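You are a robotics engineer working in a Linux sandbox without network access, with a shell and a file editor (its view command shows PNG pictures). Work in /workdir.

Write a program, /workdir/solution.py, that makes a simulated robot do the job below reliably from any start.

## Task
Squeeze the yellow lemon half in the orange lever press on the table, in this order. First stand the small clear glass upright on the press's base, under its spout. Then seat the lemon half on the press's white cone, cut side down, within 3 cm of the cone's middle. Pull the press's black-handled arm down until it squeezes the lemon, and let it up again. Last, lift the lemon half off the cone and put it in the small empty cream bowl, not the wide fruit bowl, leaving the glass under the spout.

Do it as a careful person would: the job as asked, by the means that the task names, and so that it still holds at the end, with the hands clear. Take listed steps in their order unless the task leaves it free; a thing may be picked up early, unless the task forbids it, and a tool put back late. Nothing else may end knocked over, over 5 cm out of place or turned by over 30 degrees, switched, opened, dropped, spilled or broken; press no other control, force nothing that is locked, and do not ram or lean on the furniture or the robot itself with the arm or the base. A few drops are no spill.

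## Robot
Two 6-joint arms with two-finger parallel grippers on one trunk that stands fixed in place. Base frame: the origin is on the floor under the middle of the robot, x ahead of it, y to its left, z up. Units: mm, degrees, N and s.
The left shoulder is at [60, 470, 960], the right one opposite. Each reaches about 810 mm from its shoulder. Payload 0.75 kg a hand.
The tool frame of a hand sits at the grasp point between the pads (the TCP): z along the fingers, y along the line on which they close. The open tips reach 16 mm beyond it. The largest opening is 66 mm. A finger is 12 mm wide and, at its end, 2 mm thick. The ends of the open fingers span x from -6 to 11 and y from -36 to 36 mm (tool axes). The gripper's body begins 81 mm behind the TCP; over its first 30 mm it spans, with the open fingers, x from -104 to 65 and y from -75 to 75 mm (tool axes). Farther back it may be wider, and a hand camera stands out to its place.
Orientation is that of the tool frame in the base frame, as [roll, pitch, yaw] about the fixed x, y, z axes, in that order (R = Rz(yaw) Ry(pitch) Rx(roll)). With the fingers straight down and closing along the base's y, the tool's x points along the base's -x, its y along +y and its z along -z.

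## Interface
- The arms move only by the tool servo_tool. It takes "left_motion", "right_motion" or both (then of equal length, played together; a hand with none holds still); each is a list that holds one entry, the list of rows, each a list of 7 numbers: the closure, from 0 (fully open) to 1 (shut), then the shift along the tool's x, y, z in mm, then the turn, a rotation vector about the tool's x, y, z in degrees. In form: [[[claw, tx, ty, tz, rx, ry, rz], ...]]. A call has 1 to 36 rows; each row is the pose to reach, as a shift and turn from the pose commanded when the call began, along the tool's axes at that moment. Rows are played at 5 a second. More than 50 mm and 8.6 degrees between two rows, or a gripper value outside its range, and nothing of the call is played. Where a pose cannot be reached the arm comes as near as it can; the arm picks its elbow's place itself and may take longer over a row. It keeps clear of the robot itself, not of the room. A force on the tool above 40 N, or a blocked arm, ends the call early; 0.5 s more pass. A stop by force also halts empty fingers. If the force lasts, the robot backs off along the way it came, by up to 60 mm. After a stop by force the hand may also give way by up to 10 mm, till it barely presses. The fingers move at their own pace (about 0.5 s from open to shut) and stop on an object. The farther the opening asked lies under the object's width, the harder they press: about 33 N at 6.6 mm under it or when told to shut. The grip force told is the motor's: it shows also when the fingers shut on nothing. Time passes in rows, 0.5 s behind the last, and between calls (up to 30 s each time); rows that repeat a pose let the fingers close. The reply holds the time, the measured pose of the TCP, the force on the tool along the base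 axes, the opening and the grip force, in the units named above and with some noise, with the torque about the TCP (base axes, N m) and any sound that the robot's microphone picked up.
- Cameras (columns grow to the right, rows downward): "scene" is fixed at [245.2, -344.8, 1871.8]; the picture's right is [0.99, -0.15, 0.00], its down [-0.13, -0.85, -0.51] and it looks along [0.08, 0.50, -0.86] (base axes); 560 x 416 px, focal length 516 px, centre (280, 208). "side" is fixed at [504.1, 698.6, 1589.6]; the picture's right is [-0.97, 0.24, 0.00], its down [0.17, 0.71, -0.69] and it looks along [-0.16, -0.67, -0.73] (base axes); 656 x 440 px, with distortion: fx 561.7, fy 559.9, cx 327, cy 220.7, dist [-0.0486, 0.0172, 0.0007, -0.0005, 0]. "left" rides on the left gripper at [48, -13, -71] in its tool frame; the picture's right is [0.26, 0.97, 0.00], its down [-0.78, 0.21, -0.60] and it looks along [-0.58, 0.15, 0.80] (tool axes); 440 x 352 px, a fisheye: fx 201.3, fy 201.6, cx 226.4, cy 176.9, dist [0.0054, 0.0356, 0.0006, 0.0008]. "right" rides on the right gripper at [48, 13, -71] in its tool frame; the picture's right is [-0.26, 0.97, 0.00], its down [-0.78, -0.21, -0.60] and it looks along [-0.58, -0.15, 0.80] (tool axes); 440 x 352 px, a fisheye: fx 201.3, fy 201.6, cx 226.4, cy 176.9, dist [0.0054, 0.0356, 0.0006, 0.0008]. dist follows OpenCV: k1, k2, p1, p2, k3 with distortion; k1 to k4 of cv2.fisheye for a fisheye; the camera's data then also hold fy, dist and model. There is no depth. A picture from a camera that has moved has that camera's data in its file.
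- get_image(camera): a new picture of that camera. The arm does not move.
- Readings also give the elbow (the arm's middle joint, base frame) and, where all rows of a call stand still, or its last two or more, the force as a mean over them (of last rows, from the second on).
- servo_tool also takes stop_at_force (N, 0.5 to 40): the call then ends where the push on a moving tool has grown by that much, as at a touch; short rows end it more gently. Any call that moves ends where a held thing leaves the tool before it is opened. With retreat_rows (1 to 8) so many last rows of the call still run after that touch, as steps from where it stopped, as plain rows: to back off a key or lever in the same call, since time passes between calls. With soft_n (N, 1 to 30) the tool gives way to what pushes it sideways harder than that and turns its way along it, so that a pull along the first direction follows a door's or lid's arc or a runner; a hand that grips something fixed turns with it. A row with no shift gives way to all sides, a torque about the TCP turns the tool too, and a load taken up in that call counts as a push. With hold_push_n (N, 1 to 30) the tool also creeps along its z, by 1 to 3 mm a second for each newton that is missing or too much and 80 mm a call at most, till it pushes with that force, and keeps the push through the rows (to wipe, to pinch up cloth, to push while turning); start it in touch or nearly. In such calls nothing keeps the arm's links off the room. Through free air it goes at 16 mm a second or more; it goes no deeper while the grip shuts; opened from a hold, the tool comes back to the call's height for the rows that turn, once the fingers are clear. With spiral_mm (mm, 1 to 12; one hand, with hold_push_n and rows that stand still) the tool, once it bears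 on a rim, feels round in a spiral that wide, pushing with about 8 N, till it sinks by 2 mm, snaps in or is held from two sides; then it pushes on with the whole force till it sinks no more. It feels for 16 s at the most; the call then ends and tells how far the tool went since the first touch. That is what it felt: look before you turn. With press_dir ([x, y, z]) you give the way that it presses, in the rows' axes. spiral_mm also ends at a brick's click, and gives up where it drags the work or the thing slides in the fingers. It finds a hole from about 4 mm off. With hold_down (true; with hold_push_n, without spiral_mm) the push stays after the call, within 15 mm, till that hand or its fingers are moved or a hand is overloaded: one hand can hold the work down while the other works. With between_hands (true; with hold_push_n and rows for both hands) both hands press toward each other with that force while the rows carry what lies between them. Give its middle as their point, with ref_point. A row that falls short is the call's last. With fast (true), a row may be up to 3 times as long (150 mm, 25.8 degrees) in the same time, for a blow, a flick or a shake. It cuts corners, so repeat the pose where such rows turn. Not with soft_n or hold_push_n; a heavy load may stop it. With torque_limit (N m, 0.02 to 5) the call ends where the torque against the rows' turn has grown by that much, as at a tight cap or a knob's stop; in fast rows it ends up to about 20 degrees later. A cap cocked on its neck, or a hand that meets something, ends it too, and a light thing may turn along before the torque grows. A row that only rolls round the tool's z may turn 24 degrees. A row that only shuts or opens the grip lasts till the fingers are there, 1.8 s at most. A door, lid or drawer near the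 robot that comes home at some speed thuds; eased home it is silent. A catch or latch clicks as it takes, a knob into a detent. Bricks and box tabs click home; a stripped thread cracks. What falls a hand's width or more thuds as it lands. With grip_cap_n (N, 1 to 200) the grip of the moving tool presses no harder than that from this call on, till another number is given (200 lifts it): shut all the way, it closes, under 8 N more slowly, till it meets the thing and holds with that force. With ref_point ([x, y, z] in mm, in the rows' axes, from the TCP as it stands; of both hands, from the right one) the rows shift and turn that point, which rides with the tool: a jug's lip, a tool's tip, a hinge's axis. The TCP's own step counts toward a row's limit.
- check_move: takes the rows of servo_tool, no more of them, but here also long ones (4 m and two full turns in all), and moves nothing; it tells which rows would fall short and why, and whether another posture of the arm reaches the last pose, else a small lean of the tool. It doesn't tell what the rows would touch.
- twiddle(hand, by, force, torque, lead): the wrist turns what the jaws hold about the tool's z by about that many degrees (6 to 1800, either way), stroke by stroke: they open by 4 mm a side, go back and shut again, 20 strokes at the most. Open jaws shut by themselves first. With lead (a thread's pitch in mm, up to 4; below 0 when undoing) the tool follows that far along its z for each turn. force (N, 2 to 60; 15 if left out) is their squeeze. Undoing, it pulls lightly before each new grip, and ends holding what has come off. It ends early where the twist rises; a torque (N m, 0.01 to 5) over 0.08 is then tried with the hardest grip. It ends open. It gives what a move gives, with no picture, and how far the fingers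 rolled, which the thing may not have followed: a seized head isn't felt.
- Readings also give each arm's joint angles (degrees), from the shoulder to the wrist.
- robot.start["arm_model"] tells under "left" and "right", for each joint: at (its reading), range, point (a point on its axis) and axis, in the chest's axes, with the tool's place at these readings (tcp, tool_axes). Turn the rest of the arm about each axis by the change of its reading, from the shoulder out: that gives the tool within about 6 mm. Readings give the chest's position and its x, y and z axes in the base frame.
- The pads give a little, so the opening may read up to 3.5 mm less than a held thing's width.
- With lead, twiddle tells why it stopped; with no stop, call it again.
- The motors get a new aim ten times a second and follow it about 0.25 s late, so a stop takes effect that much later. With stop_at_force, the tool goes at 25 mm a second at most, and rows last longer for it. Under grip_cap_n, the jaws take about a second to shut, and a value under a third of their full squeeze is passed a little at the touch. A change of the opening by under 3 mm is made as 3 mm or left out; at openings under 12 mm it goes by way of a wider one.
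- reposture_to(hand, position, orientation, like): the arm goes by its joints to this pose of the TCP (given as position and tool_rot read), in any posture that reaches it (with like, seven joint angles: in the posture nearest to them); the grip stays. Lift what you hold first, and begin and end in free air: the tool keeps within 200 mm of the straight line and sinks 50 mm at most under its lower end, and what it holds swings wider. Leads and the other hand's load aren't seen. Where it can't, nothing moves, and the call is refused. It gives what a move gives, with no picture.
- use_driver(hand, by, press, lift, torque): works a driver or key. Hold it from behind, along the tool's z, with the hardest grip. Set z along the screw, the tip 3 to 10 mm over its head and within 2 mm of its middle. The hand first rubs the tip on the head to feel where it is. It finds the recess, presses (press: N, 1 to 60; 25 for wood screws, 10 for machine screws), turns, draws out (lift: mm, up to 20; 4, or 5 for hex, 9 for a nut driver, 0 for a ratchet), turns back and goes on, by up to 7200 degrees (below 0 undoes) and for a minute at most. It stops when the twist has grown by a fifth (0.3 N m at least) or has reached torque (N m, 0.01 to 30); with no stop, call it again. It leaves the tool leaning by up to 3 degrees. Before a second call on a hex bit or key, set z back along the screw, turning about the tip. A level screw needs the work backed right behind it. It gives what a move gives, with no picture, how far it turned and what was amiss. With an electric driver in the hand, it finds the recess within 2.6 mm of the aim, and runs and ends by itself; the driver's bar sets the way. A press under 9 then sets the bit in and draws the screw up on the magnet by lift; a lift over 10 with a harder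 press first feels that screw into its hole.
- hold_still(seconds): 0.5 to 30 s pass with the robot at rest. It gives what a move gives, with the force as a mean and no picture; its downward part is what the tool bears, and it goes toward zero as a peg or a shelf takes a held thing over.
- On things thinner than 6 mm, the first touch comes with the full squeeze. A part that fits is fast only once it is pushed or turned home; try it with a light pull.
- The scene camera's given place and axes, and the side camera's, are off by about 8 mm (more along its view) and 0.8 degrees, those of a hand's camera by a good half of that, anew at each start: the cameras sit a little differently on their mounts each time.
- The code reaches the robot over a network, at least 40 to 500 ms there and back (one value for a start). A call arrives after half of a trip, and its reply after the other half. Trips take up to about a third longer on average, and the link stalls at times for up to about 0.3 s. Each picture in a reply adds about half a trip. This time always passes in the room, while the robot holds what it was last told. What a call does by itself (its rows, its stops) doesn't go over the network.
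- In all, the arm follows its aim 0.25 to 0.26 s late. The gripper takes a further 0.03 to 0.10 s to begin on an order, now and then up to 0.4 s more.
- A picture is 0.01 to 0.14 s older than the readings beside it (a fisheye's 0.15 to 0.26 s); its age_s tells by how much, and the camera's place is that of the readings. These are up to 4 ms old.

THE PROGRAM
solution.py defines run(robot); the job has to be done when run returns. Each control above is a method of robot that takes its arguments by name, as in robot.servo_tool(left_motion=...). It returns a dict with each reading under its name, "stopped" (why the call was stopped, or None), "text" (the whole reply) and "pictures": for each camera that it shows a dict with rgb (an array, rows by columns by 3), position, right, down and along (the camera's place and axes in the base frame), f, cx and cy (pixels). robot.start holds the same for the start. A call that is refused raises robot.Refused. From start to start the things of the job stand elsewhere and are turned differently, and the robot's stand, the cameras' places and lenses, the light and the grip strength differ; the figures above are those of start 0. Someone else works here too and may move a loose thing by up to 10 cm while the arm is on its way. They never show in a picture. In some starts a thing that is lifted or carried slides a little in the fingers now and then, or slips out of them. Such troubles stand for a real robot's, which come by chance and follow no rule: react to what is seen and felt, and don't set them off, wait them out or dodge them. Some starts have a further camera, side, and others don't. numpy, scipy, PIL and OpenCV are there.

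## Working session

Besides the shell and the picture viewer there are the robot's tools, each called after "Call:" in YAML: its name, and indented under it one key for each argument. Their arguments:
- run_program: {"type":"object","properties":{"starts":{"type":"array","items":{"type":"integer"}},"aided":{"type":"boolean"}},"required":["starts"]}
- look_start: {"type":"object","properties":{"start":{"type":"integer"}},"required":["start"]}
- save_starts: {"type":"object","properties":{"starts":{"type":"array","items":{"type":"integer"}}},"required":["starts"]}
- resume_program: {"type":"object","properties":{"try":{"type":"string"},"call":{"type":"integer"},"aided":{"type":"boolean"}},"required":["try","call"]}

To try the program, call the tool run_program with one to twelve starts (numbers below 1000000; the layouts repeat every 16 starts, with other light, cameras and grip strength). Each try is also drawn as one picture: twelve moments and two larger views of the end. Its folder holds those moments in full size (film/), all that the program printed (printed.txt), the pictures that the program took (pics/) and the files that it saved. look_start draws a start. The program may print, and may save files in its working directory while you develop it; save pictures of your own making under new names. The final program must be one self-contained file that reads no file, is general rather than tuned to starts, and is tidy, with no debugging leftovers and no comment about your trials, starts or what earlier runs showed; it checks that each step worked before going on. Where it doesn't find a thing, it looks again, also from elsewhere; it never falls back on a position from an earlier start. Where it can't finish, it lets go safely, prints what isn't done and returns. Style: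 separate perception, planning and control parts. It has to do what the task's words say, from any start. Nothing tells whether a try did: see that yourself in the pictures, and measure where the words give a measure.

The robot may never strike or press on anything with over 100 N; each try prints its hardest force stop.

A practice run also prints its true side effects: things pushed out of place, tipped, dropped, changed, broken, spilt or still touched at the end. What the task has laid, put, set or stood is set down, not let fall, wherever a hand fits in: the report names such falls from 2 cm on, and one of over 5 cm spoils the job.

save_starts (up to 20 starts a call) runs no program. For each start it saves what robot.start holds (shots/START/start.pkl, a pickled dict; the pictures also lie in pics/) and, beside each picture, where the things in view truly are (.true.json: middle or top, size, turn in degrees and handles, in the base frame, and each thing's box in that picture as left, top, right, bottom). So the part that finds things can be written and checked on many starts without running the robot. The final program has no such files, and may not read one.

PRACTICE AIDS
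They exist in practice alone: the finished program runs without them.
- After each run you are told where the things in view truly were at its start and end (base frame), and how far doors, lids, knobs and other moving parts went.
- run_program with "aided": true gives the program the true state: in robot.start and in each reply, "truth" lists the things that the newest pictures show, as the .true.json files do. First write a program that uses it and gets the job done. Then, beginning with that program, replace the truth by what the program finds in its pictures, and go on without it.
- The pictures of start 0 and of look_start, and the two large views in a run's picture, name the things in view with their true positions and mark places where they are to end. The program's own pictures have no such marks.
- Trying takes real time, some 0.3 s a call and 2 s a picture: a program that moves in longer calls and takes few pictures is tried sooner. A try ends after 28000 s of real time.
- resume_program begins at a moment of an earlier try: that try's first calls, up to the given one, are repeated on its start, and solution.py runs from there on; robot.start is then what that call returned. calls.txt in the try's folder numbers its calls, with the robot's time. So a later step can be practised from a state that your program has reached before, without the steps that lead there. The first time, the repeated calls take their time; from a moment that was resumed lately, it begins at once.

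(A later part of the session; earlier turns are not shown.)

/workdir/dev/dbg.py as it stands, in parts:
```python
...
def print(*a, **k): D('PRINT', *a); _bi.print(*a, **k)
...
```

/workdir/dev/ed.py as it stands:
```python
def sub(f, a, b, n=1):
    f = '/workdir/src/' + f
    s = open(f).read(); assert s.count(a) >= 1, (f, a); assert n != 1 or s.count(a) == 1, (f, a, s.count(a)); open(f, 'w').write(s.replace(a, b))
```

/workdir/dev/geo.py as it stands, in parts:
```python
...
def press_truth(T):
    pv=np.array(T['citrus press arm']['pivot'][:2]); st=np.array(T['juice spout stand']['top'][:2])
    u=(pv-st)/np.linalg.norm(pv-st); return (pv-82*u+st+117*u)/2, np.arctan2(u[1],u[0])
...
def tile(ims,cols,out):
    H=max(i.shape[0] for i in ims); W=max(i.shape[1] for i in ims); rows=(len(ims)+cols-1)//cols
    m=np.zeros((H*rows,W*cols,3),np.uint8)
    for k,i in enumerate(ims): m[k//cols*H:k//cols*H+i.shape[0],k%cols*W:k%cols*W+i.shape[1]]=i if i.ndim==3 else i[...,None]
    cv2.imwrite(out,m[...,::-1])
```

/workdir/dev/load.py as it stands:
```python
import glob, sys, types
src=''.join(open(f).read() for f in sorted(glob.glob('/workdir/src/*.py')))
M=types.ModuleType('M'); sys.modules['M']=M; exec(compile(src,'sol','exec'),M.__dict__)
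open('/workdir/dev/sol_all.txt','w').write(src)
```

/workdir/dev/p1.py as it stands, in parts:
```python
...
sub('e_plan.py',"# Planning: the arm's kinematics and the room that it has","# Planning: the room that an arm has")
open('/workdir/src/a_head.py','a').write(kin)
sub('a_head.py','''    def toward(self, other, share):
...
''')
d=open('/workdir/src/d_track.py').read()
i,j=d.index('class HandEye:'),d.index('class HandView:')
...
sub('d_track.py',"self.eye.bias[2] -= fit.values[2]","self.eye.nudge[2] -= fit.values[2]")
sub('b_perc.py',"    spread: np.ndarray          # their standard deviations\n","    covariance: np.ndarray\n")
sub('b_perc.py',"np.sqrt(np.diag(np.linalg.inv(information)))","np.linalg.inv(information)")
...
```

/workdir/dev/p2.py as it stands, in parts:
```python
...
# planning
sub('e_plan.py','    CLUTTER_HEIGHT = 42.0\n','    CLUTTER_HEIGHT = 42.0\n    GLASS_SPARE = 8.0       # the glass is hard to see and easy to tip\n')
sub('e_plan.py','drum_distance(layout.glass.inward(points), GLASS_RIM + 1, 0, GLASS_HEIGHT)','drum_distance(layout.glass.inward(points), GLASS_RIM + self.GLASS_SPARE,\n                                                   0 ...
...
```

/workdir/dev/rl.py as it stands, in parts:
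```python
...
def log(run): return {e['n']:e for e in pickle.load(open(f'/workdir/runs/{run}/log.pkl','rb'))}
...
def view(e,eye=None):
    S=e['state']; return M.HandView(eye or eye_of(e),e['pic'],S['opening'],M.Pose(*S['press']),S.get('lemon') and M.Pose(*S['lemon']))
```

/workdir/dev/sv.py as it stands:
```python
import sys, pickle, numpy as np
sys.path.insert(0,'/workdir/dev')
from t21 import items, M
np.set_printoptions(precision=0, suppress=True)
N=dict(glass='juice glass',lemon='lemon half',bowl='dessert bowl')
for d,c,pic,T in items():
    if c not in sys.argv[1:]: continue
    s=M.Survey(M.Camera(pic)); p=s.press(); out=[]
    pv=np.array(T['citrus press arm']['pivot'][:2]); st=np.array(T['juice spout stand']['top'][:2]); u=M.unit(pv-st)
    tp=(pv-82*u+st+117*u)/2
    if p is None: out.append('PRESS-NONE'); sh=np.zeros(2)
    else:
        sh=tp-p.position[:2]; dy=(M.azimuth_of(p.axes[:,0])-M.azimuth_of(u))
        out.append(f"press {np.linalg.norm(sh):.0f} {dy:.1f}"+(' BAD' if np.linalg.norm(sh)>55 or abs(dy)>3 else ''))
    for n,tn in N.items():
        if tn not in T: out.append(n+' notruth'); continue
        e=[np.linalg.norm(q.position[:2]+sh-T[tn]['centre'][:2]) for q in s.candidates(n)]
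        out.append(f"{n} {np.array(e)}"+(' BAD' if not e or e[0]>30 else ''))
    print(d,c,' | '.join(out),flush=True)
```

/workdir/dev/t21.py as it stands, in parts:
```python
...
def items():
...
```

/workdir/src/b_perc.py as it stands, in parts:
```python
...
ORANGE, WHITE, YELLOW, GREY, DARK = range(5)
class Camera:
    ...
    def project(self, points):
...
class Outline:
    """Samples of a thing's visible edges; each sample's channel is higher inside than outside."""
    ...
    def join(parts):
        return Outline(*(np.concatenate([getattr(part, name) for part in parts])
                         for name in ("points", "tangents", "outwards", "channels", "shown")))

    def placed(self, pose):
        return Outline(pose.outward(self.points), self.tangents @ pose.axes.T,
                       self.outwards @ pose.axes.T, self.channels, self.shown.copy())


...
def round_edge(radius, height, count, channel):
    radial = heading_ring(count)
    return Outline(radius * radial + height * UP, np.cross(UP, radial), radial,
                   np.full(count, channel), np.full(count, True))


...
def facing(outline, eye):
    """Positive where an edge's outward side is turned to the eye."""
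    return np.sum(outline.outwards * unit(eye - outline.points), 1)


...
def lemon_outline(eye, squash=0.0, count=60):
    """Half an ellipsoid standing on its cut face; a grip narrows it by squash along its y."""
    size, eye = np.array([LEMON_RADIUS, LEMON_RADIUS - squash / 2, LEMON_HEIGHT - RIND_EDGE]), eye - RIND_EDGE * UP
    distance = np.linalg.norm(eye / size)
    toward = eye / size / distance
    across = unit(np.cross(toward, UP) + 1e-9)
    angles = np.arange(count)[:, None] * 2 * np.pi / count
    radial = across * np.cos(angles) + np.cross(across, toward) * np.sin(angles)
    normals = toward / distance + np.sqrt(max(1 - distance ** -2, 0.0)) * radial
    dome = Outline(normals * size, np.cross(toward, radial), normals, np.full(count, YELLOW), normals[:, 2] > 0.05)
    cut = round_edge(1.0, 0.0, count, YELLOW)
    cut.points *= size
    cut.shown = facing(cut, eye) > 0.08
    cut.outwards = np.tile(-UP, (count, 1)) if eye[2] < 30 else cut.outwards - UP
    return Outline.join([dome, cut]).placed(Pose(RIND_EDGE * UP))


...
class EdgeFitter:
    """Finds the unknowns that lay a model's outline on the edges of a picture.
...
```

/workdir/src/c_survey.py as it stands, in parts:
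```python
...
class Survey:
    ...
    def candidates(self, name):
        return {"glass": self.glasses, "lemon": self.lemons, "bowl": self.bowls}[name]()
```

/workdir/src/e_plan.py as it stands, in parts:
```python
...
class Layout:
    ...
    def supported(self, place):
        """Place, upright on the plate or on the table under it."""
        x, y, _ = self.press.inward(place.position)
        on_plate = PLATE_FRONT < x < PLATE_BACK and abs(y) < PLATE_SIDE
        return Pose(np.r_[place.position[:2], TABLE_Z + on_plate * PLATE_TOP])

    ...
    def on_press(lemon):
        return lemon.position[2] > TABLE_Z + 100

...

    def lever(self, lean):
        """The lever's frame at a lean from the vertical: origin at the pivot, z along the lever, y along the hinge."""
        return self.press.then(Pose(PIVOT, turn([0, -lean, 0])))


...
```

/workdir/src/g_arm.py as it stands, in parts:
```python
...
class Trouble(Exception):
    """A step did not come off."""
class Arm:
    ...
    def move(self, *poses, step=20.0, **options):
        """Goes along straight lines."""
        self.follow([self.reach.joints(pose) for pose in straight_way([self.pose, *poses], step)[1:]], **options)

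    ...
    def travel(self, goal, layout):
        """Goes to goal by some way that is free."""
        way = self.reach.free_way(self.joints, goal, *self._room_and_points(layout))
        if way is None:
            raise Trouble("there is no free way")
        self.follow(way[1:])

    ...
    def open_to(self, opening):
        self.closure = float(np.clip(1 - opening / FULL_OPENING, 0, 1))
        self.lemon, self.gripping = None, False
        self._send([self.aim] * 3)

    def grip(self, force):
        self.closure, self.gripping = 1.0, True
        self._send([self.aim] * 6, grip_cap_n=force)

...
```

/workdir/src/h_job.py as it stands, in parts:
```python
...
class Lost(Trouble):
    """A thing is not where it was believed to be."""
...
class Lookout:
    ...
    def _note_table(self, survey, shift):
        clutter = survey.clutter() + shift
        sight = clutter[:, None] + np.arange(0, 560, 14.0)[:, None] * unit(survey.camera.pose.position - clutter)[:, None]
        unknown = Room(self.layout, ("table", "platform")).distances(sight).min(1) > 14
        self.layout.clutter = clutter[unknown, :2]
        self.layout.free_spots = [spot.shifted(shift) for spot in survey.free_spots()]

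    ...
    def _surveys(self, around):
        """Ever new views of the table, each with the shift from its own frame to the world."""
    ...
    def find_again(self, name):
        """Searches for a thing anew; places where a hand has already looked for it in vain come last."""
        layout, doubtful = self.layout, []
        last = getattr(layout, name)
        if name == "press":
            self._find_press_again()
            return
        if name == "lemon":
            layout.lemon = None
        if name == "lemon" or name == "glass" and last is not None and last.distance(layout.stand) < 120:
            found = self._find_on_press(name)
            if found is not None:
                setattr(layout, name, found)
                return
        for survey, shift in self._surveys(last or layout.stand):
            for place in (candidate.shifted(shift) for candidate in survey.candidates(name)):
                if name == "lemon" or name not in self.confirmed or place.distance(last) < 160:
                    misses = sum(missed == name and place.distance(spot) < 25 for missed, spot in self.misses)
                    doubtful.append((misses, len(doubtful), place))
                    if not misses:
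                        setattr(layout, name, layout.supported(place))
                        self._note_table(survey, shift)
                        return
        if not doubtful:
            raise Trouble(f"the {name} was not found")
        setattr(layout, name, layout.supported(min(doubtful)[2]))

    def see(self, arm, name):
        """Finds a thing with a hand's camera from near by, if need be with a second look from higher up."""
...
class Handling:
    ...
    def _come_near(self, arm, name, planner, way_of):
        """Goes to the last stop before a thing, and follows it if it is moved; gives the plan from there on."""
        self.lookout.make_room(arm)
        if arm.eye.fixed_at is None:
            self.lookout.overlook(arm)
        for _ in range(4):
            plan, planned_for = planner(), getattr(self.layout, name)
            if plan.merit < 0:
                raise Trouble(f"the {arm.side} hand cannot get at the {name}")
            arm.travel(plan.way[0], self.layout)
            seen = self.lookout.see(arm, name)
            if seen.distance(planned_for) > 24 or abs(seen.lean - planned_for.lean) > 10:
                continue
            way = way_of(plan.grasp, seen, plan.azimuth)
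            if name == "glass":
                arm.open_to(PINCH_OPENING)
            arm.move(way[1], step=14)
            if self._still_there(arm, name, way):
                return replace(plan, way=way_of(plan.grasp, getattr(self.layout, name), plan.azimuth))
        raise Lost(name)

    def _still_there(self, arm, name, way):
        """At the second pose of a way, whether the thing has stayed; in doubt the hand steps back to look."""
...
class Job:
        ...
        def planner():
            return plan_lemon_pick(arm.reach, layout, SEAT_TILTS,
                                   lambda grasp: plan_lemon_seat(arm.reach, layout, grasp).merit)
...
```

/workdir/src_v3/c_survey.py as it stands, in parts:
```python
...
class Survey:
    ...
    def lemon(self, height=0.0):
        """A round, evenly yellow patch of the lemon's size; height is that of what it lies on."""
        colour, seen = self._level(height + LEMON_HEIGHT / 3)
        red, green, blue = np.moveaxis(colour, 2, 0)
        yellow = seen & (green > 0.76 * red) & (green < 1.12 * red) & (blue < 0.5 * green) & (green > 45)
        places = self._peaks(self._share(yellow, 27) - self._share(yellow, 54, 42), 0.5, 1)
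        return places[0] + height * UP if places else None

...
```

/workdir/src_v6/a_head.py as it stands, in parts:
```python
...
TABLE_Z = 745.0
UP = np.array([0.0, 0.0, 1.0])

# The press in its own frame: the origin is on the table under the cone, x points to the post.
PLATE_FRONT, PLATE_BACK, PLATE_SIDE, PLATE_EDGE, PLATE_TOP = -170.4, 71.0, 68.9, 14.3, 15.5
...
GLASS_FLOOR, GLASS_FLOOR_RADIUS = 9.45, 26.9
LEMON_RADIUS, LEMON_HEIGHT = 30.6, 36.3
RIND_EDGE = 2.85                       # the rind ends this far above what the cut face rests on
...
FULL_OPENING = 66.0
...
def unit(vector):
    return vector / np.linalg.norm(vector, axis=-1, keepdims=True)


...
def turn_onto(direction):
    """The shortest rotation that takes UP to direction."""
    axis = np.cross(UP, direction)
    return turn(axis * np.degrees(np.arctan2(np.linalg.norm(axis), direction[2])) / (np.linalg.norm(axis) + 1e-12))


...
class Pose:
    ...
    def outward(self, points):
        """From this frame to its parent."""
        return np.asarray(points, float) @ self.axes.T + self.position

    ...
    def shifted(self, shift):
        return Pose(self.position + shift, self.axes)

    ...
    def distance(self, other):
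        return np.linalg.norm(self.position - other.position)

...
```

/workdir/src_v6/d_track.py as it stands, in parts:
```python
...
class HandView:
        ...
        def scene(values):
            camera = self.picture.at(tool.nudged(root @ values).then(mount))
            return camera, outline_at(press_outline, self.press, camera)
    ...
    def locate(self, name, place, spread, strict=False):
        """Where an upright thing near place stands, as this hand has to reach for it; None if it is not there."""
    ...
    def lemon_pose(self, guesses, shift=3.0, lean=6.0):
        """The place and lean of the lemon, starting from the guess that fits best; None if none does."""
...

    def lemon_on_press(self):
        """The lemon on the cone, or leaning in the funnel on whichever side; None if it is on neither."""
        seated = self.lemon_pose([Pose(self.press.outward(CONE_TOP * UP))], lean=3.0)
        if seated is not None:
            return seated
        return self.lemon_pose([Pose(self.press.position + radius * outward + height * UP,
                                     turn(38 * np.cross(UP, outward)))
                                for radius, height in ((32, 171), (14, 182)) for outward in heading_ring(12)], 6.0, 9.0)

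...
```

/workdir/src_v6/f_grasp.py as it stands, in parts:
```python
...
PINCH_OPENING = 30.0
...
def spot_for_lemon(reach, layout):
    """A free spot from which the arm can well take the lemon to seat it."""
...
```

```bash
cd /workdir; sed -n 281,600p src/h_job.py; cat dev/dbg.py dev/res.py dev/rl.py mk.sh
```

```text
            raise Lost("lemon")
        view = arm.look(self.layout)
        seen = view.lemon_pose([view.tool.then(arm.lemon)]) or view.lemon_pose([view.tool.then(arm.lemon)], 7.0, 15.0)
        if seen is not None:
            arm.lemon = view.tool.inverse().then(seen)
        return view, seen

    def seat_lemon(self, arm):
        """Sets the held lemon on the cone and lets go."""
        plan = plan_lemon_seat(arm.reach, self.layout, Grasp.holding(arm.lemon))
        if plan.merit < 0:
            raise Trouble("the lemon cannot be seated as it is held")
        arm.travel(plan.way[0], self.layout)
        if not self.check_lemon(arm)[0].sees_press:
            self.lookout.overlook(arm)
            arm.travel(plan.way[0], self.layout)
        arm.move(self._level_over(arm, self.layout.cone.position + 14 * UP), step=12)
        self._balance_lemon(arm)
        arm.relax()
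        arm.open_to(FULL_OPENING)
        self.layout.lemon = self.layout.cone
        arm.nod(16)
        arm.move(backed(arm.pose, 70, 30), step=12)

    @staticmethod
    def _level_over(arm, place):
        """The tool's pose that holds the lemon level with its cut face at place."""
        lemon = arm.pose.then(arm.lemon)
        return Pose(place, turn_onto(lemon.axes[:, 2]).T @ lemon.axes).then(arm.lemon.inverse())

    def _balance_lemon(self, arm):
        """The cone's top is a few millimetres wide, so the lemon has to touch it level and right over its middle."""
        touching = False
        for attempt in range(22):
            view, lemon = self.check_lemon(arm)
            cone = view.cone_top()
            if lemon is None or cone is None:
                arm.ease_to(self._level_over(arm, self.layout.cone.position + 8 * UP))
                touching = False
                continue
            miss = np.linalg.norm((lemon.outward(LEMON_MIDDLE) - cone)[:2])
            gap = (lemon.position - cone) @ lemon.axes[:, 2]
            slack = 1 + attempt / 20 + 0.5 * touching
            if miss > 0.6 * slack or lemon.lean > 1.2 * slack or gap > 7:
                arm.ease_to(self._level_over(arm, cone + 3 * UP))
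                touching = False
            elif touching and gap < 1.2:
                return
            else:
                arm.nod(-max(gap, 0) - 0.8)
                touching = True
        raise Trouble("the lemon could not be centred on the cone")

    def lay_lemon(self, arm, spot=None):
        """Lays the held lemon on a spot of the table or, without one, in the bowl."""
        layout = self.layout
        for _ in range(4):
            goal = spot or layout.bowl
            plan = plan_lemon_lay(arm.reach, layout, goal, Grasp.holding(arm.lemon))
            if plan.merit < 0:
                raise Trouble("the lemon cannot be laid down as it is held")
            arm.travel(plan.way[0], layout)
            held, _ = arm.lemon, self.check_lemon(arm)
            if spot is None and self.lookout.see(arm, "bowl").distance(goal) > 24 or held.distance(arm.lemon) > 4:
                continue
            way = lemon_lay_way(plan.grasp, spot or layout.bowl, plan.azimuth)
            arm.move(way[1], step=14)
            if spot is not None or self._still_there(arm, "bowl", way):
                break
        else:
            raise Lost("bowl")
        way = lemon_lay_way(plan.grasp, spot or layout.bowl, plan.azimuth)
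        arm.move(way[2], step=7, touching=True)
        arm.relax()
        layout.lemon = spot or layout.bowl.shifted(BOWL_FLOOR * UP)
        arm.open_to(FULL_OPENING)
        arm.move(way[1], way[0], step=12)

    def pull_lever(self, arm):
        """Squeezes the seated lemon, and tells whether the lever came to bear on it."""
        layout = self.layout
        self.lookout.make_room(arm)
        plan = plan_lever(arm.reach, layout)
        if plan.merit < 0:
            raise Trouble("the lever is out of reach")
        arm.travel(plan.way[0], layout)
        if not layout.seated(self.lookout.see(arm, "lemon")):
            return False
        try:
            arm.move(plan.way[1], step=12)
            arm.look(layout)
            arm.grip(15)
            if not 10 < arm.opening < 30:
                raise Trouble("the hand missed the handle")
            return self._stroke(arm, layout.lever(LEVER_REST).inverse().then(arm.pose))
        finally:
            arm.open_to(FULL_OPENING)
            arm.move(arm.pose.drawn_back(65), step=14)

    def _stroke(self, arm, grip):
        """Pulls until the lever stays behind its aim.  The pull is kept short: under it the lemon creeps off the cone."""
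        def lean():
            x, _, z = self.layout.lever(0).inward(arm.pose.then(grip.inverse()).outward(HANDLE_AT * UP))
            return np.degrees(np.arctan2(-x, z))

        def swing(start, end, step):
            leans = np.linspace(start, end, int(abs(end - start) / step) + 2)[1:]
            arm.follow([arm.reach.joints(self.layout.lever(value).then(grip)) for value in leans], touching=True)
        aim = LEVER_ON_LEMON - 7
        try:
            swing(LEVER_REST, aim, 4.0)
            free_lag = np.clip(aim - lean(), -1, 2)
            while aim - lean() < free_lag + 2.6 and aim < LEVER_ON_LEMON + 14:
                swing(aim, aim + 2, 1.5)
                aim += 2
            return abs(lean() - LEVER_ON_LEMON) < 8
        finally:
            reached = max(lean(), LEVER_REST + 7)
            swing(reached, reached - 7, 1.2)
            swing(reached - 7, LEVER_REST - 0.5, 4.0)


# ======================================================================================
# Control: the job
# ======================================================================================

class Job:
    """Each step tries once and tells whether it is done; persist repeats it."""

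    TRIES = 9
    GOOD_ENOUGH = 0.4
    UNDER_SPOUT = 22.0      # how far the glass's middle may lie from under the spout

    def __init__(self, robot):
        self.robot = robot
        self.left, self.right = self.arms = Arm(robot, "left"), Arm(robot, "right")
        self.lookout = Lookout(robot, self.arms)
        self.layout = self.handling = None
        self.lemon_shifted = False

    def look_around(self):
        if self.layout is None:
            self.lookout.find_press()
            self.layout, self.handling = self.lookout.layout, Handling(self.lookout)
        view = self.lookout.overlook(self.left)
        for name in HandView.SHAPES:
            place = getattr(self.layout, name)
            if place is None:
                raise Lost(name)
            setattr(self.layout, name, view.locate(name, place, 10.0) or place)
        return True

    def stand_glass(self):
        layout = self.layout
        self.handling.carry_glass(*self._route_for_glass())
        return layout.glass.distance(layout.stand) < self.UNDER_SPOUT - 4

    def _route_for_glass(self):
        """Which arm takes the glass, and whether straight to the spout or first to where the left one gets at it."""
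        layout, routes = self.layout, []
        stopovers = (spot for spot in spots_by_liking(layout)[:12:2]
                     if plan_glass_pick(self.left.reach, replace(layout, glass=spot), layout.stand).merit > 0.5)
        for goal in itertools.chain([layout.stand], itertools.islice(stopovers, 2)):
            for arm in self.arms:
                routes.append((plan_glass_pick(arm.reach, layout, goal).merit, -len(routes), arm, goal))
                if routes[-1][0] > self.GOOD_ENOUGH:
                    return arm, goal
        return max(routes)[2:]

    def keep_glass_under_spout(self):
        self.lookout.find_again("glass")
        if self.layout.glass.distance(self.layout.stand) > self.UNDER_SPOUT:
            self.persist(self.stand_glass)
        return True

    def seat_lemon(self):
        layout, arm = self.layout, self.left

        def planner():
            return plan_lemon_pick(arm.reach, layout, SEAT_TILTS,
                                   lambda grasp: plan_lemon_seat(arm.reach, layout, grasp).merit)
        choosy = not (self.lemon_shifted or layout.on_press(layout.lemon))
        if not any(each.lemon for each in self.arms) and planner().merit > (0.5 if choosy else 0.15):
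            self.handling.take_lemon(arm, planner)
        if arm.lemon is None or arm.opening < DEEP_GRIP - 3 or not 35 < Grasp.holding(arm.lemon).tilt < 65:
            self._shift_lemon()
            return False
        self.handling.seat_lemon(arm)
        return layout.seated(self.lookout.see(arm, "lemon"))

    def _shift_lemon(self):
        """Lays the lemon on a free spot from where the left hand can take it well."""
        spot, self.lemon_shifted = spot_for_lemon(self.left.reach, self.layout), True
        if spot is None:
            raise Trouble("there is no free spot for the lemon")
        arm = next((arm for arm in self.arms if arm.lemon is not None), None)
        if arm is None:
            arm = max(self.arms, key=lambda arm: min(self._planner_for_laying(arm, spot)().merit, 0.6))
            self.handling.take_lemon(arm, self._planner_for_laying(arm, spot))
        self.handling.lay_lemon(arm, spot)
        self.lookout.see(arm, "lemon")

    def _planner_for_laying(self, arm, spot=None):
        layout = self.layout
        return lambda: plan_lemon_pick(arm.reach, layout, ANY_TILTS, lambda grasp: plan_lemon_lay(
            arm.reach, layout, spot or layout.bowl, grasp).merit)

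    def squeeze_lemon(self):
        if not self.layout.seated(self.layout.lemon):
            self.persist(self.seat_lemon)
        self.keep_glass_under_spout()
        squeezed = self.handling.pull_lever(self.left)
        self.layout.lemon = self.left.look(self.layout).lemon_on_press() or self.layout.lemon
        return squeezed

    def bowl_lemon(self):
        layout, arm = self.layout, self.left
        if arm.lemon is None:
            if self.right.lemon is not None or self._planner_for_laying(arm)().merit < 0.15:
                self._shift_lemon()
            self.handling.take_lemon(arm, self._planner_for_laying(arm))
        self.handling.lay_lemon(arm)
        lemons = Survey(arm.look(layout).camera).lemons(BOWL_FLOOR)
        if not any(lemon.distance(layout.bowl) < 40 for lemon in lemons):
            self.lookout.find_again("lemon")
        return layout.lemon.distance(layout.bowl) < 40

    def persist(self, step):
        """Repeats a step until it is done, and searches for whatever gets lost meanwhile."""
        lost, reason = None, "it did not come off"
        for _ in range(self.TRIES):
            try:
                if lost is not None:
                    self.lookout.find_again(lost)
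                    lost = None
                if step():
                    return
            except (Trouble, self.robot.Refused) as trouble:
                reason = str(trouble)
                print(f"{step.__name__}: {reason}")
                lost = self._recover() or getattr(trouble, "name", lost)
        raise Trouble(reason)

    def _recover(self):
        """Frees the hands after a trouble; tells if the lemon has slipped out of one."""
        lost = None
        for arm in self.arms:
            if arm.lemon is not None:
                arm.grip(20)
                if arm.opening < 40:
                    arm.open_to(FULL_OPENING)
                    lost = "lemon"
        return lost

    def finish(self):
        """Lays down whatever is still held, and takes both hands clear."""
        for arm in self.arms:
            if arm.lemon is not None:
                self.handling.lay_lemon(arm, next(iter(spots_by_liking(self.layout)), None))
            self.lookout.park(arm)


def run(robot):
    job = Job(robot)
    steps = [("find the things", job.look_around),
             ("stand the glass under the spout", job.stand_glass),
             ("seat the lemon half on the cone", job.seat_lemon),
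             ("squeeze the lemon half", job.squeeze_lemon),
             ("put the lemon half in the small bowl", job.bowl_lemon),
             ("leave the glass under the spout", job.keep_glass_under_spout)]
    try:
        while steps:
            job.persist(steps[0][1])
            steps.pop(0)
    except (Trouble, robot.Refused) as trouble:
        print(f"Not done: {'; '.join(name for name, _ in steps)} ({trouble}).")
    try:
        if job.layout is not None:
            job.finish()
    except (Trouble, robot.Refused) as trouble:
        print(f"Not done: taking the hands clear ({trouble}).")


# ---------------------------------------------------------------- development only
import pickle, time as _time, traceback as _tb, builtins as _bi
np.set_printoptions(precision=1, suppress=True, linewidth=220)
LOG = []; TXT = []; SPY = []
def D(*a): TXT.append(' '.join(map(str, a)))
def print(*a, **k): D('PRINT', *a); _bi.print(*a, **k)
def _flush():
    pickle.dump(LOG, open('log.pkl', 'wb')); open('dbg.txt', 'w').write('\n'.join(TXT) + '\n')
def _rec(self, f):
    cam, o = self.scene(f.values)
    if LOG: LOG[-1].setdefault('fits', []).append((cam.project(o.points).astype(np.float32), f.shown, f.matched, f.values))
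    return f
_solve = EdgeFitter.solve; _refine = EdgeFitter.refine
EdgeFitter.solve = lambda self, *a, **k: _rec(self, _solve(self, *a, **k))
def _refine2(self, v, exact=False):
    f = _refine(self, v, exact)
    if exact and LOG:
        if np.any(v) and LOG[-1].get('fits'): LOG[-1]['coarse'] = LOG[-1]['fits'].pop()
        _rec(self, f)
    return f
EdgeFitter.refine = _refine2
def _cnt():
    f = LOG[-1]['fits'][-1]; return f'{f[2].sum()}/{f[1].sum()}'
class Spy:
    def __init__(s, r): s.r = r; s.start = r.start; s.Refused = r.Refused; s.truth = {}; s.n = 0; s.last = r.start; s._t(r.start); SPY.append(s)
    def _t(s, rep):
        tr = rep.get('truth'); s.fresh = set()
        for t in (tr['things'] if isinstance(tr, dict) else tr) if tr else []: s.truth[t['name']] = t; s.fresh.add(t['name'])
    def servo_tool(s, **k):
        rep = s.r.servo_tool(**k); s.n += 1; s.last = rep
        h = 'left' if 'left_motion' in k else 'right'
        LOG.append(dict(n=s.n, kind='move', args=k, read={a: b for a, b in rep.items() if a not in ('pictures', 'truth')}))
        extra = ' '.join(l for l in rep['text'].split('\n') if not l.startswith(('left_', 'right_', 'chest', 'clock', 'left joints', 'right joints')))
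        who = [f.name for f in _tb.extract_stack() if f.name not in ('_send', 'follow', 'servo_tool')][-2:]
        D(f"  #{s.n} t={rep['clock']} {h[0]} {'.'.join(who)} r{len(k[h+'_motion'][0])} p={rep[h+'_position']} F={rep[h+'_wrist_force']} w={rep[h+'_grip_width']} gf={rep[h+'_grip_force']}", ('STOP ' + str(rep['stopped'])) if rep['stopped'] else '', ('EXTRA ' + extra[:200]) if extra.strip() else '')
        return rep
    def get_image(s, **k):
        rep = s.r.get_image(**k); s.n += 1; s._t(rep)
        LOG.append(dict(n=s.n, kind='pic', cam=k['camera'], pic=rep['pictures'][k['camera']], truth=dict(s.truth), fresh=set(s.fresh), read={a: b for a, b in s.last.items() if a not in ('pictures', 'truth', 'text')}))
        if k['camera'] not in ('left', 'right'): D(f"  #{s.n} picture {k['camera']}")
        return rep
    def __getattr__(s, a): return getattr(s.r, a)
def _true_press():
    T = SPY[0].truth
    if 'citrus press arm' not in T or 'juice spout stand' not in T: return None
    pv = np.array(T['citrus press arm']['pivot'][:2]); st = np.array(T['juice spout stand']['top'][:2]); u = unit(pv - st)
    return Pose(np.r_[(pv - 82 * u + st + 117 * u) / 2, 745.], turn(azimuth_of(u) * UP))
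_N = dict(glass=('juice glass', 45), lemon=('lemon half', 18), bowl=('dessert bowl', 25.7))
def _vs(view, name, p):
    P = _true_press(); n, h = _N[name]; t = SPY[0].truth.get(n)
    if P is None or t is None: return ''
    s = f"| true{'' if n in SPY[0].fresh else '(old)'} {t['centre']} tilt {t['tilt']}"
    if p is not None: s += f" err {P.then(view.press.inverse()).outward(p.outward(h * UP)) - t['centre']}"
    return s
_hv = HandView.__init__
def _hv2(self, eye, picture, opening, press, lemon):
    LOG[-1]['state'] = dict(nudge=eye.nudge.copy(), offsets=eye.offsets.copy(), cov=eye.covariance.copy(), shifts=list(eye.mount_shifts), fixed=eye.fixed_at, opening=opening, press=(press.position, press.axes), given=(eye.given_mount.position, eye.given_mount.axes), lemon=lemon and (lemon.position, lemon.axes))
    e0 = copy.copy(eye); e0.nudge = eye.nudge.copy()
    _hv(self, eye, picture, opening, press, lemon); T = SPY[0].truth; LOG[-1]['tool'] = (self.tool.position, self.tool.axes)
    D(f"  #{LOG[-1]['n']} view press={self.sees_press} {_cnt()} new={e0.pose(self.joints).nudge_to(self.tool)} tool={self.tool.position}", *([f"G{T['juice glass']['centre']}/{T['juice glass']['tilt']}"] if opening < 15 and 'juice glass' in T else []))
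HandView.__init__ = _hv2
_loc = HandView.locate
def _loc2(self, name, place, *a, **k):
    r = _loc(self, name, place, *a, **k)
    D(f"     locate {name} {_cnt()} shift={LOG[-1]['fits'][-1][3]} -> {r and r.position}", _vs(self, name, r)); return r
HandView.locate = _loc2
_lp = HandView.lemon_pose
def _lp2(self, guesses, *a, **k):
    n = len(LOG[-1].get('fits', [])); r = _lp(self, guesses, *a, **k); fw = forward_of(self.tool); lf = np.cross(UP, fw)
    if len(guesses) > 1: LOG[-1]['fits'][n:] = LOG[-1]['fits'][-1:]
    o = ''
    if r is not None:
        d = r.outward(LEMON_MIDDLE) - self.press.outward(CONE_TOP * UP + LEMON_MIDDLE)
        o = f"held {self.tool.inward(r.position)} lean f/l {np.degrees(np.arcsin([r.axes[:,2] @ fw, r.axes[:,2] @ lf]))} vs cone f/l/u {np.array([d @ fw, d @ lf, d[2]])}"
        LOG[-1]['lemon'] = (r.position, r.axes, fw)
    D(f"     lemon_pose x{len(guesses)} {_cnt()}", o or 'None', _vs(self, 'lemon', r)); return r
HandView.lemon_pose = _lp2
_ct = HandView.cone_top
def _ct2(self):
    r = _ct(self); fw = forward_of(self.tool); d = LOG[-1]['fits'][-1][3]; LOG[-1]['cone'] = r
    D(f"     cone_top {_cnt()} f/l/u {np.array([d @ fw, d @ np.cross(UP, fw), d[2]])}", 'None' if r is None else ''); return r
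HandView.cone_top = _ct2
def _wrap_plan(n):
    f = globals()[n]
    def g(*a, **k):
        r = f(*a, **k)
        if sum(x.name == 'g' for x in _tb.extract_stack()) == 1: D(f"PLAN {n} {r.merit:.2f}", *([f"tilt {r.grasp.tilt:.0f} y {r.grasp.tool.position[1]:.0f} az {r.azimuth:.0f}"] if r.grasp else []))
        return r
    globals()[n] = g
for _n in ('plan_glass_pick', 'plan_glass_carry', 'plan_lemon_pick', 'plan_lemon_seat', 'plan_lemon_lay', 'plan_lever'): _wrap_plan(_n)
def _wrap_step(c, n):
    f = getattr(c, n)
    def h(self, *a, **k):
        D('STEP', n, *[x for x in a if isinstance(x, str)]); LOG and LOG[-1].setdefault('steps', []).append(n)
        r = f(self, *a, **k); L = self.layout
        D('END', n, r, *([f'{x} {getattr(L, x) and getattr(L, x).position}' for x in ('press', 'glass', 'lemon', 'bowl')] if L else [])); return r
    h.__name__ = n; setattr(c, n, h)
for _n in ('look_around', 'stand_glass', 'seat_lemon', 'squeeze_lemon', 'bowl_lemon', '_shift_lemon', 'keep_glass_under_spout'): _wrap_step(Job, _n)
_wrap_step(Lookout, 'find_again'); _wrap_step(Handling, '_stroke')
_run = run
def run(robot):
    try: _run(Spy(robot))
    except Exception: D(_tb.format_exc()); raise
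    finally: _flush(); _bi.print('cpu', round(_time.process_time()), 'calls', len(LOG))
import pickle
def restore(robot, chain, s, side='left'):
    st = pickle.load(open(f'/workdir/shots/{s}/start.pkl', 'rb')); now = robot.start
    L = [e for run, call in chain for e in pickle.load(open(f'/workdir/runs/{run}/log.pkl', 'rb')) if e['n'] <= call]
    robot.start = st; arm = Arm(robot, side)
    for e in L:
        if e['kind'] == 'move':
            if side + '_motion' not in e['args']: continue
            row = e['args'][side + '_motion'][0][-1]; arm.aim = arm.aim.then(Pose(np.array(row[1:4]), turn(row[4:]))); arm.closure = row[0]
            q = arm.joints; arm._take(e['read']); arm.sense = np.where(abs(arm.joints - q) > 0.1, np.sign(arm.joints - q), arm.sense)
        elif 'state' in e and e['cam'] == side: S = e['state']
    arm.eye.bias = S['bias'].copy(); arm.eye.mount_shifts = S['shifts']; arm.eye.fixed_at = Pose(*S['fixed'])
    return arm, Layout(Pose(*S['press']))
import pickle, numpy as np, io, cv2, copy
from load import M
from geo import tile, press_truth
np.set_printoptions(precision=1,suppress=True,linewidth=200)
def log(run): return {e['n']:e for e in pickle.load(open(f'/workdir/runs/{run}/log.pkl','rb'))}
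_st=pickle.load(open('/workdir/shots/0/start.pkl','rb'))
KIN={h:M.Kinematics(_st['arm_model'][h],np.array(_st['chest position'])) for h in ('left','right')}
def eye_of(e):
    S=e['state']; eye=M.HandEye.__new__(M.HandEye); eye.kinematics=KIN[e['cam']]; eye.forget(); eye.given_mount=M.Pose(*S['given']); eye.mount_shifts=list(S['shifts'])
    if 'bias' in S:
        eye.nudge=S['bias'].copy(); eye.fixed_at=S['fixed'] and eye.kinematics.joints(M.Pose(*S['fixed']))
        if S['fixed']: eye.covariance=np.diag(np.r_[[2.]*3,[.4]*3,[.5]*6]**2)
    else: eye.nudge=S['nudge'].copy(); eye.offsets=S['offsets'].copy(); eye.covariance=S['cov'].copy(); eye.fixed_at=S['fixed']
    return eye
def view(e,eye=None):
    S=e['state']; return M.HandView(eye or eye_of(e),e['pic'],S['opening'],M.Pose(*S['press']),S.get('lemon') and M.Pose(*S['lemon']))
#!/bin/sh
cd /workdir; if [ "$1" = clean ]; then cat src/*.py > solution.py; else cat src/*.py "$@" dev/dbg.py > solution.py; fi; python3 -m py_compile solution.py && python3 -m pyflakes solution.py 2>/dev/null; date
```

```bash
cd /workdir; cp -r src src_v7; cd dev; cat ed.py; cat > e1.py <<'EOF'
from ed import sub
sub('h_job.py', '''        for survey, shift in self._surveys(last or layout.stand):
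            for place in (candidate.shifted(shift) for candidate in survey.candidates(name)):
                if name == "lemon" or name not in self.confirmed or place.distance(last) < 160:
                    misses = sum(missed == name and place.distance(spot) < 25 for missed, spot in self.misses)
                    doubtful.append((misses, len(doubtful), place))
                    if not misses:
                        setattr(layout, name, layout.supported(place))
                        self._note_table(survey, shift)
                        return
''', '''        for survey, shift in self._surveys(last or layout.stand):
            widest = widest or (survey, shift)
            for place in (candidate.shifted(shift) for candidate in survey.candidates(name)):
                if name == "lemon" or name not in self.confirmed or place.distance(last) < 160:
                    misses = sum(missed == name and place.distance(spot) < 25 for missed, spot in self.misses)
                    doubtful.append((misses, len(doubtful), place))
                    if not misses:
                        setattr(layout, name, layout.supported(place))
                        self._note_table(*widest)
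                        return
''')
sub('h_job.py', "layout, doubtful = self.layout, []", "layout, doubtful, widest = self.layout, [], None")
sub('h_job.py', '''        """Goes to the last stop before a thing, and follows it if it is moved; gives the plan from there on."""
''', '''        """Goes to the last stop before a thing, unless it is moved meanwhile; gives the plan from there on."""
''')
sub('h_job.py', '''        for _ in range(4):
            plan, planned_for = planner(), getattr(self.layout, name)
            if plan.merit < 0:
                raise Trouble(f"the {arm.side} hand cannot get at the {name}")
            arm.travel(plan.way[0], self.layout)
            seen = self.lookout.see(arm, name)
            if seen.distance(planned_for) > 24 or abs(seen.lean - planned_for.lean) > 10:
                continue
            way = way_of(plan.grasp, seen, plan.azimuth)
            if name == "glass":
                arm.open_to(PINCH_OPENING)
            arm.move(way[1], step=14)
            if self._still_there(arm, name, way):
                return replace(plan, way=way_of(plan.grasp, getattr(self.layout, name), plan.azimuth))
        raise Lost(name)
''', '''        plan, planned_for = planner(), getattr(self.layout, name)
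        if plan.merit < 0:
            raise Trouble(f"the {arm.side} hand cannot get at the {name}")
        arm.travel(plan.way[0], self.layout)
        seen = self.lookout.see(arm, name)
        if seen.distance(planned_for) < 24 and abs(seen.lean - planned_for.lean) < 10:
            way = way_of(plan.grasp, seen, plan.azimuth)
            if name == "glass":
                arm.open_to(PINCH_OPENING)
            arm.move(way[1], step=14)
            if self._still_there(arm, name, way):
                return replace(plan, way=way_of(plan.grasp, getattr(self.layout, name), plan.azimuth))
        raise Trouble(f"the {name} lies otherwise than planned")
''')
sub('h_job.py', "        self.lemon_shifted = False\n", "        self.lemon_spot = None      # where the lemon was last laid to be taken better\n")
sub('h_job.py', '''        choosy = not (self.lemon_shifted or layout.on_press(layout.lemon))
''', '''        shifted = self.lemon_spot is not None and layout.lemon.distance(self.lemon_spot) < 25
        choosy = not (shifted or layout.on_press(layout.lemon))
''')
sub('h_job.py', '''        spot, self.lemon_shifted = spot_for_lemon(self.left.reach, self.layout), True
''', '''        spot = self.lemon_spot = spot_for_lemon(self.left.reach, self.layout)
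''')
sub('h_job.py', '''        layout, arm = self.layout, self.left
        if arm.lemon is None:
            if self.right.lemon is not None or''', '''        layout, arm = self.layout, self.left
        if arm.lemon is None:
            if layout.in_bowl(layout.lemon):
                return True
            if self.right.lemon is not None or''')
sub('h_job.py', '''        if not any(lemon.distance(layout.bowl) < 40 for lemon in lemons):
            self.lookout.find_again("lemon")
        return layout.lemon.distance(layout.bowl) < 40
''', '''        if not any(map(layout.in_bowl, lemons)):
            self.lookout.find_again("lemon")
        return layout.in_bowl(layout.lemon)
''')
sub('e_plan.py', '''    def lever(self, lean):''', '''    def in_bowl(self, lemon):
        return lemon.distance(self.bowl) < 45

    def lever(self, lean):''')
sub('h_job.py', '''                arm.grip(20)
                if arm.opening < 40:
                    arm.open_to(FULL_OPENING)
                    lost = "lemon"
        return lost
''', '''                arm.grip(20)
                if arm.opening < 40:
                    arm.lemon, lost = None, "lemon"
            if arm.lemon is None and arm.closure > 0:
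                arm.open_to(FULL_OPENING)
        return lost
''')
sub('h_job.py', "    TRIES = 9\n", "    TRIES = 12\n")
EOF
PYTHONPATH=. python3 e1.py; cd ..; ./mk.sh; (time python3 dev/sv.py scene) 2>&1 | grep -E "BAD|NONE|real" | head
```

```text
def sub(f, a, b, n=1):
    f = '/workdir/src/' + f
    s = open(f).read(); assert s.count(a) >= 1, (f, a); assert n != 1 or s.count(a) == 1, (f, a, s.count(a)); open(f, 'w').write(s.replace(a, b))
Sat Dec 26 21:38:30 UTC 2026
real	2m36.623s
```

```bash
cd /workdir; cat dev/vw.py; cd dev; cat > t40.py <<'EOF'
from rl import *
L=log('013_start3')
ims=[]
for n in (114,136):
    e=L[n]; print(n,e['cam'],e['truth'].get('lemon half'))
    im=np.asarray(e['pic']['rgb']); ims.append(cv2.resize(im,None,fx=1.8,fy=1.8,interpolation=cv2.INTER_CUBIC))
cv2.imwrite('../v/m.png',np.hstack(ims)[...,::-1])
print([ (n,e['cam']) for n,e in L.items() if e['kind']=='pic' and n>100])
EOF
python3 t40.py; sed -n 1,400p ../runs/013_start3/dbg.txt | grep -n -E "#10[0-9] |#11[0-9] " | cut -c1-220
```

```text
import pickle, sys, numpy as np, cv2
sys.path.insert(0,'/workdir/dev')
from geo import tile
run=sys.argv[1]; L=pickle.load(open(f'/workdir/runs/{run}/log.pkl','rb')); want=[int(x) for x in sys.argv[4:]]; k=float(sys.argv[3]); ims=[]
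for e in L:
    if e['kind']!='pic' or (want and e['n'] not in want): continue
    im=cv2.resize(np.asarray(e['pic']['rgb']),None,fx=k,fy=k,interpolation=cv2.INTER_CUBIC)
    for uv,sh,ma,_ in e.get('fits',[]):
        for p,s,m in zip((uv+0.5)*k-0.5,sh,ma):
            if s: cv2.circle(im,tuple(np.round(p*16).astype(int)),int(13*k),(0,255,0) if m else (255,0,255),-1,cv2.LINE_AA,4)
    if e['cam'] in('left','right'): im=np.ascontiguousarray(im[::-1,::-1])
    cv2.putText(im,str(e['n']),(5,22),0,0.7,(255,255,0),2); ims.append(im)
tile(ims,int(sys.argv[2]),'/workdir/v/m.png')
114 left {'name': 'lemon half', 'centre': [429.0, 457.0, 763.0], 'size': [62.0, 62.0, 36.0], 'yaw': -176.0, 'tilt': 168, 'foot_top_z': [737.0, 789.0]}
136 left {'name': 'lemon half', 'centre': [429.0, 457.0, 763.0], 'size': [62.0, 62.0, 36.0], 'yaw': -176.0, 'tilt': 168, 'foot_top_z': [737.0, 789.0]}
[(102, 'scene'), (103, 'side'), (105, 'left'), (109, 'left'), (111, 'scene'), (114, 'left'), (116, 'left'), (118, 'scene'), (119, 'side'), (121, 'left'), (123, 'left'), (125, 'left'), (128, 'right'), (130, 'right'), (132, 'right'), (136, 'left'), (139, 'left'), (141, 'scene'), (142, 'side'), (144, 'left'), (146, 'left'), (148, 'left'), (151, 'right'), (153, 'right'), (155, 'right'), (159, 'left'), (162, 'left'), (164, 'scene'), (165, 'side'), (167, 'left'), (169, 'left'), (171, 'left'), (174, 'right'), (176, 'right'), (178, 'right'), (182, 'left')]
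160:  #100 view press=False 0/0 bias=[-7.5 12.2 -5.9 -0.5  3.3  2. ] mount=[-6.1  1.6  7.9] tool=[726.4 629.9 930.4]
164:  #101 t=238.2 l park.travel r22 p=[301.6, 472.6, 1157.8] F=[11.2, 0.2, 7.4] w=43.0 gf=18.6  
165:  #102 picture scene
166:  #103 picture side
167:  #104 t=246.2 l overlook.travel r14 p=[369.6, 247.6, 1040.2] F=[1.4, -0.5, 6.7] w=43.0 gf=18.9  
168:  #105 view press=True 56/68 bias=[ -7.8  13.7 -11.   -0.5   2.5   2.5] mount=[-6.1  1.6  7.9] tool=[ 361.9  261.4 1028.7]
169:  #106 t=251.1 l _surveys.travel r17 p=[457.6, 458.6, 1043.7] F=[-2.7, 0.1, -2.5] w=0.0 gf=4.4 STOP stopped in row 12 (left hand): the held thing left the tool; the commanded pose is now the measured one EXTRA heard:
171:  #107 t=253.0 l _recover.open_to r3 p=[457.7, 457.7, 1044.0] F=[-2.4, -0.4, -1.3] w=65.9 gf=0.1  
173:  #108 t=256.4 l overlook.travel r13 p=[370.8, 246.5, 1043.2] F=[-9.9, 7.6, -7.7] w=65.9 gf=0.0  
174:  #109 view press=True 101/122 bias=[-8.4 13.2 -8.9 -0.2  2.6  2.4] mount=[-6.1  1.6  7.9] tool=[ 362.7  259.2 1034.3]
177:  #110 t=263.3 l park.travel r14 p=[301.4, 469.5, 1154.5] F=[3.2, -1.1, -5.3] w=65.9 gf=0.2  
178:  #111 picture scene
183:  #112 t=277.6 l _come_near.travel r19 p=[431.8, 505.4, 925.4] F=[-15.3, -6.1, 2.1] w=65.9 gf=0.0  
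184:  #113 t=279.6 l _come_near.travel r6 p=[442.7, 528.1, 854.9] F=[-12.7, -7.3, 6.7] w=65.9 gf=0.0  
185:  #114 view press=True 46/62 bias=[-9.7  8.5 -1.3 -3.8  1.5  0.3] mount=[-6.   1.7  7.7] tool=[433.4 536.7 852.7]
190:  #115 t=286.7 l overlook.travel r24 p=[370.8, 253.8, 1033.1] F=[13.0, -7.8, 4.3] w=65.9 gf=0.1  
191:  #116 view press=True 99/114 bias=[-9.1 11.  -5.5  0.3  2.6  2.9] mount=[-6.   1.7  7.7] tool=[ 361.9  264.8 1027.3]
194:  #117 t=294.0 l park.travel r14 p=[298.7, 469.4, 1157.0] F=[2.3, -1.6, -9.0] w=65.9 gf=0.0  
195:  #118 picture scene
196:  #119 picture side
```

View /workdir/v/m.png

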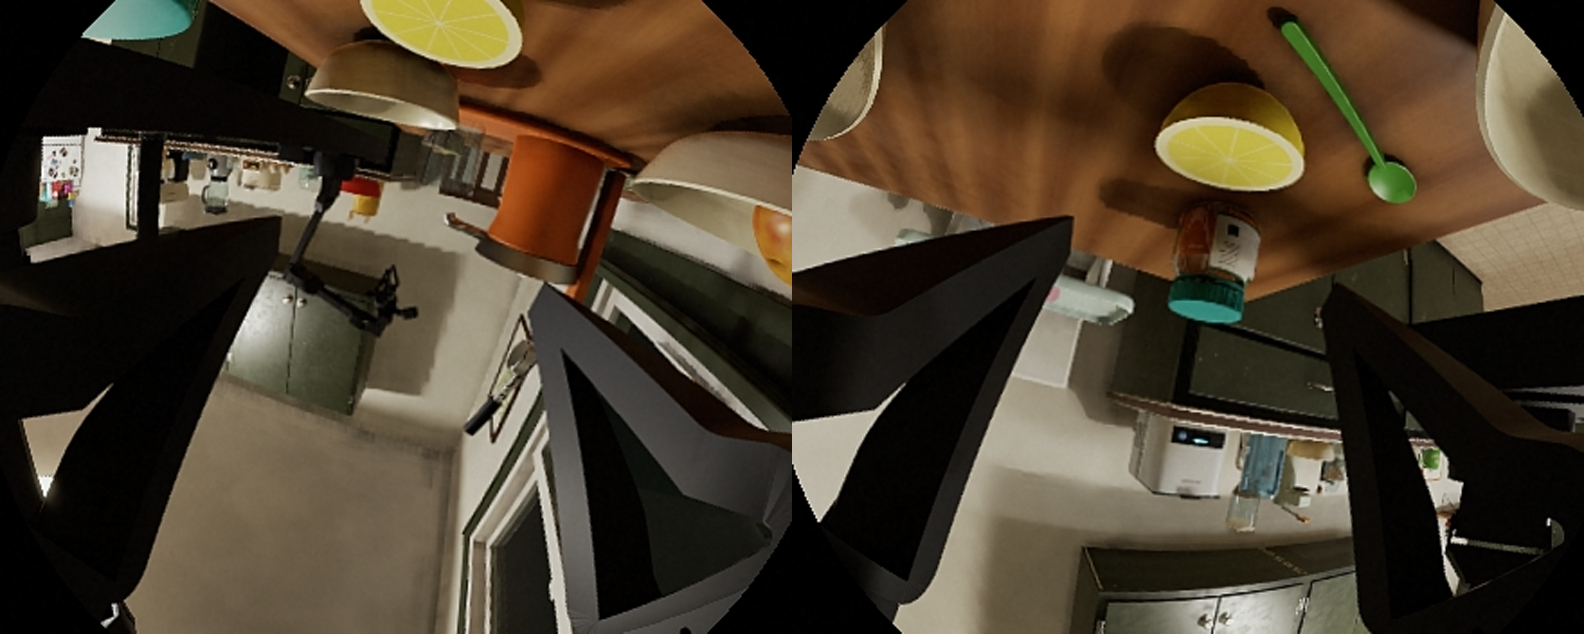

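```bash
cd /workdir/dev; cat > e2.py <<'EOF'
from ed import sub
sub('a_head.py', '''UP = np.array([0.0, 0.0, 1.0])
''', '''UP = np.array([0.0, 0.0, 1.0])
OVERTURN = np.diag([1.0, -1.0, -1.0])
''')
sub('a_head.py', "LEMON_RADIUS, LEMON_HEIGHT = 30.6, 36.3", "LEMON_RADIUS, LEMON_HEIGHT, FLESH_RADIUS = 30.6, 36.3, 26.5")
sub('a_head.py', '''    """The shortest rotation that takes UP to direction."""
''', '''    """The shortest rotation that takes UP to direction; if that points down, after a half turn about x."""
    if direction[2] < 0:
        return turn_onto(-direction) @ OVERTURN
''')
sub('b_perc.py', '''    cut.shown = facing(cut, eye) > 0.08
    cut.outwards = np.tile(-UP, (count, 1)) if eye[2] < 30 else cut.outwards - UP
    return Outline.join([dome, cut]).placed(Pose(RIND_EDGE * UP))
''', '''    flesh = round_edge(FLESH_RADIUS, -RIND_EDGE, count // 2, WHITE)
    flesh.outwards *= -1
    flesh.shown[:] = unit(eye)[2] < -0.25
    if flesh.shown.any():       # the cut face shows, with its ring of pith
        cut.channels[:] = WHITE
    else:
        cut.shown = facing(cut, eye) > 0.08
        cut.outwards = np.tile(-UP, (count, 1)) if eye[2] < 30 else cut.outwards - UP
    return Outline.join([dome, cut, flesh]).placed(Pose(RIND_EDGE * UP))
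''')
sub('d_track.py', '''    def lemon_on_press(self):''', '''    def overturned_lemon(self, place):
        """The lemon if it lies on its dome near place, or None."""
        return self.lemon_pose([Pose(np.r_[place.position[:2], TABLE_Z + LEMON_HEIGHT], OVERTURN)], 10.0, 12.0)

    def lemon_on_press(self):''')
EOF
PYTHONPATH=. python3 e2.py; cat > t41.py <<'EOF'
from rl import *
import sys
L=log('013_start3'); ims=[]
for n in (114,136,159,182):
    e=L[n]; e['state'].setdefault('lemon',None); v=view(e); t=e['truth']['lemon half']
    P=press_truth(e['truth']) if 0 else None
    fits=[]
    o=M.EdgeFitter.refine
    def r(self,vals,exact=False):
        f=o(self,vals,exact)
        if exact: cam,ou=self.scene(f.values); fits.append((cam.project(ou.points),f))
        return f
    M.EdgeFitter.refine=r
    p=v.overturned_lemon(M.Pose(np.r_[t['centre'][:2],745.]))
    M.EdgeFitter.refine=o
    print(n,v.sees_press,p and (p.outward(18*M.UP),p.lean,p.axes[:,2]),t['centre'],t['tilt'],fits and (fits[-1][1].matched.sum(),fits[-1][1].shown.sum()), 'upright', v.locate('lemon',M.Pose(np.r_[t['centre'][:2],745.]),10.))
    k=3; im=cv2.resize(np.asarray(e['pic']['rgb']),None,fx=k,fy=k,interpolation=cv2.INTER_CUBIC)
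    if fits:
        uv,f=fits[-1]
        for q,s,m in zip((uv+0.5)*k-0.5,f.shown,f.matched):
            if s: cv2.circle(im,tuple(np.round(q).astype(int)),2,(0,160,255) if m else (255,0,255),-1)
    ims.append(im[:400,350:1000])
tile(ims,2,'/workdir/v/m.png')
EOF
python3 t41.py
```

```text
114 True (array([415.7, 464.1, 759. ]), np.float64(167.9942089979119), array([ 0.1, -0.2, -1. ])) [429.0, 457.0, 763.0] 168 (np.int64(48), np.int64(62)) upright None
136 False (array([417.3, 457. , 756.1]), np.float64(167.71081676282756), array([ 0.1, -0.2, -1. ])) [429.0, 457.0, 763.0] 168 (np.int64(99), np.int64(117)) upright None
159 False (array([417.2, 456.4, 756.6]), np.float64(167.76593551815478), array([ 0.1, -0.2, -1. ])) [429.0, 457.0, 763.0] 168 (np.int64(100), np.int64(117)) upright None
182 False (array([417.2, 456.1, 756.5]), np.float64(167.71049702065088), array([ 0.1, -0.2, -1. ])) [429.0, 457.0, 763.0] 168 (np.int64(99), np.int64(117)) upright None
```

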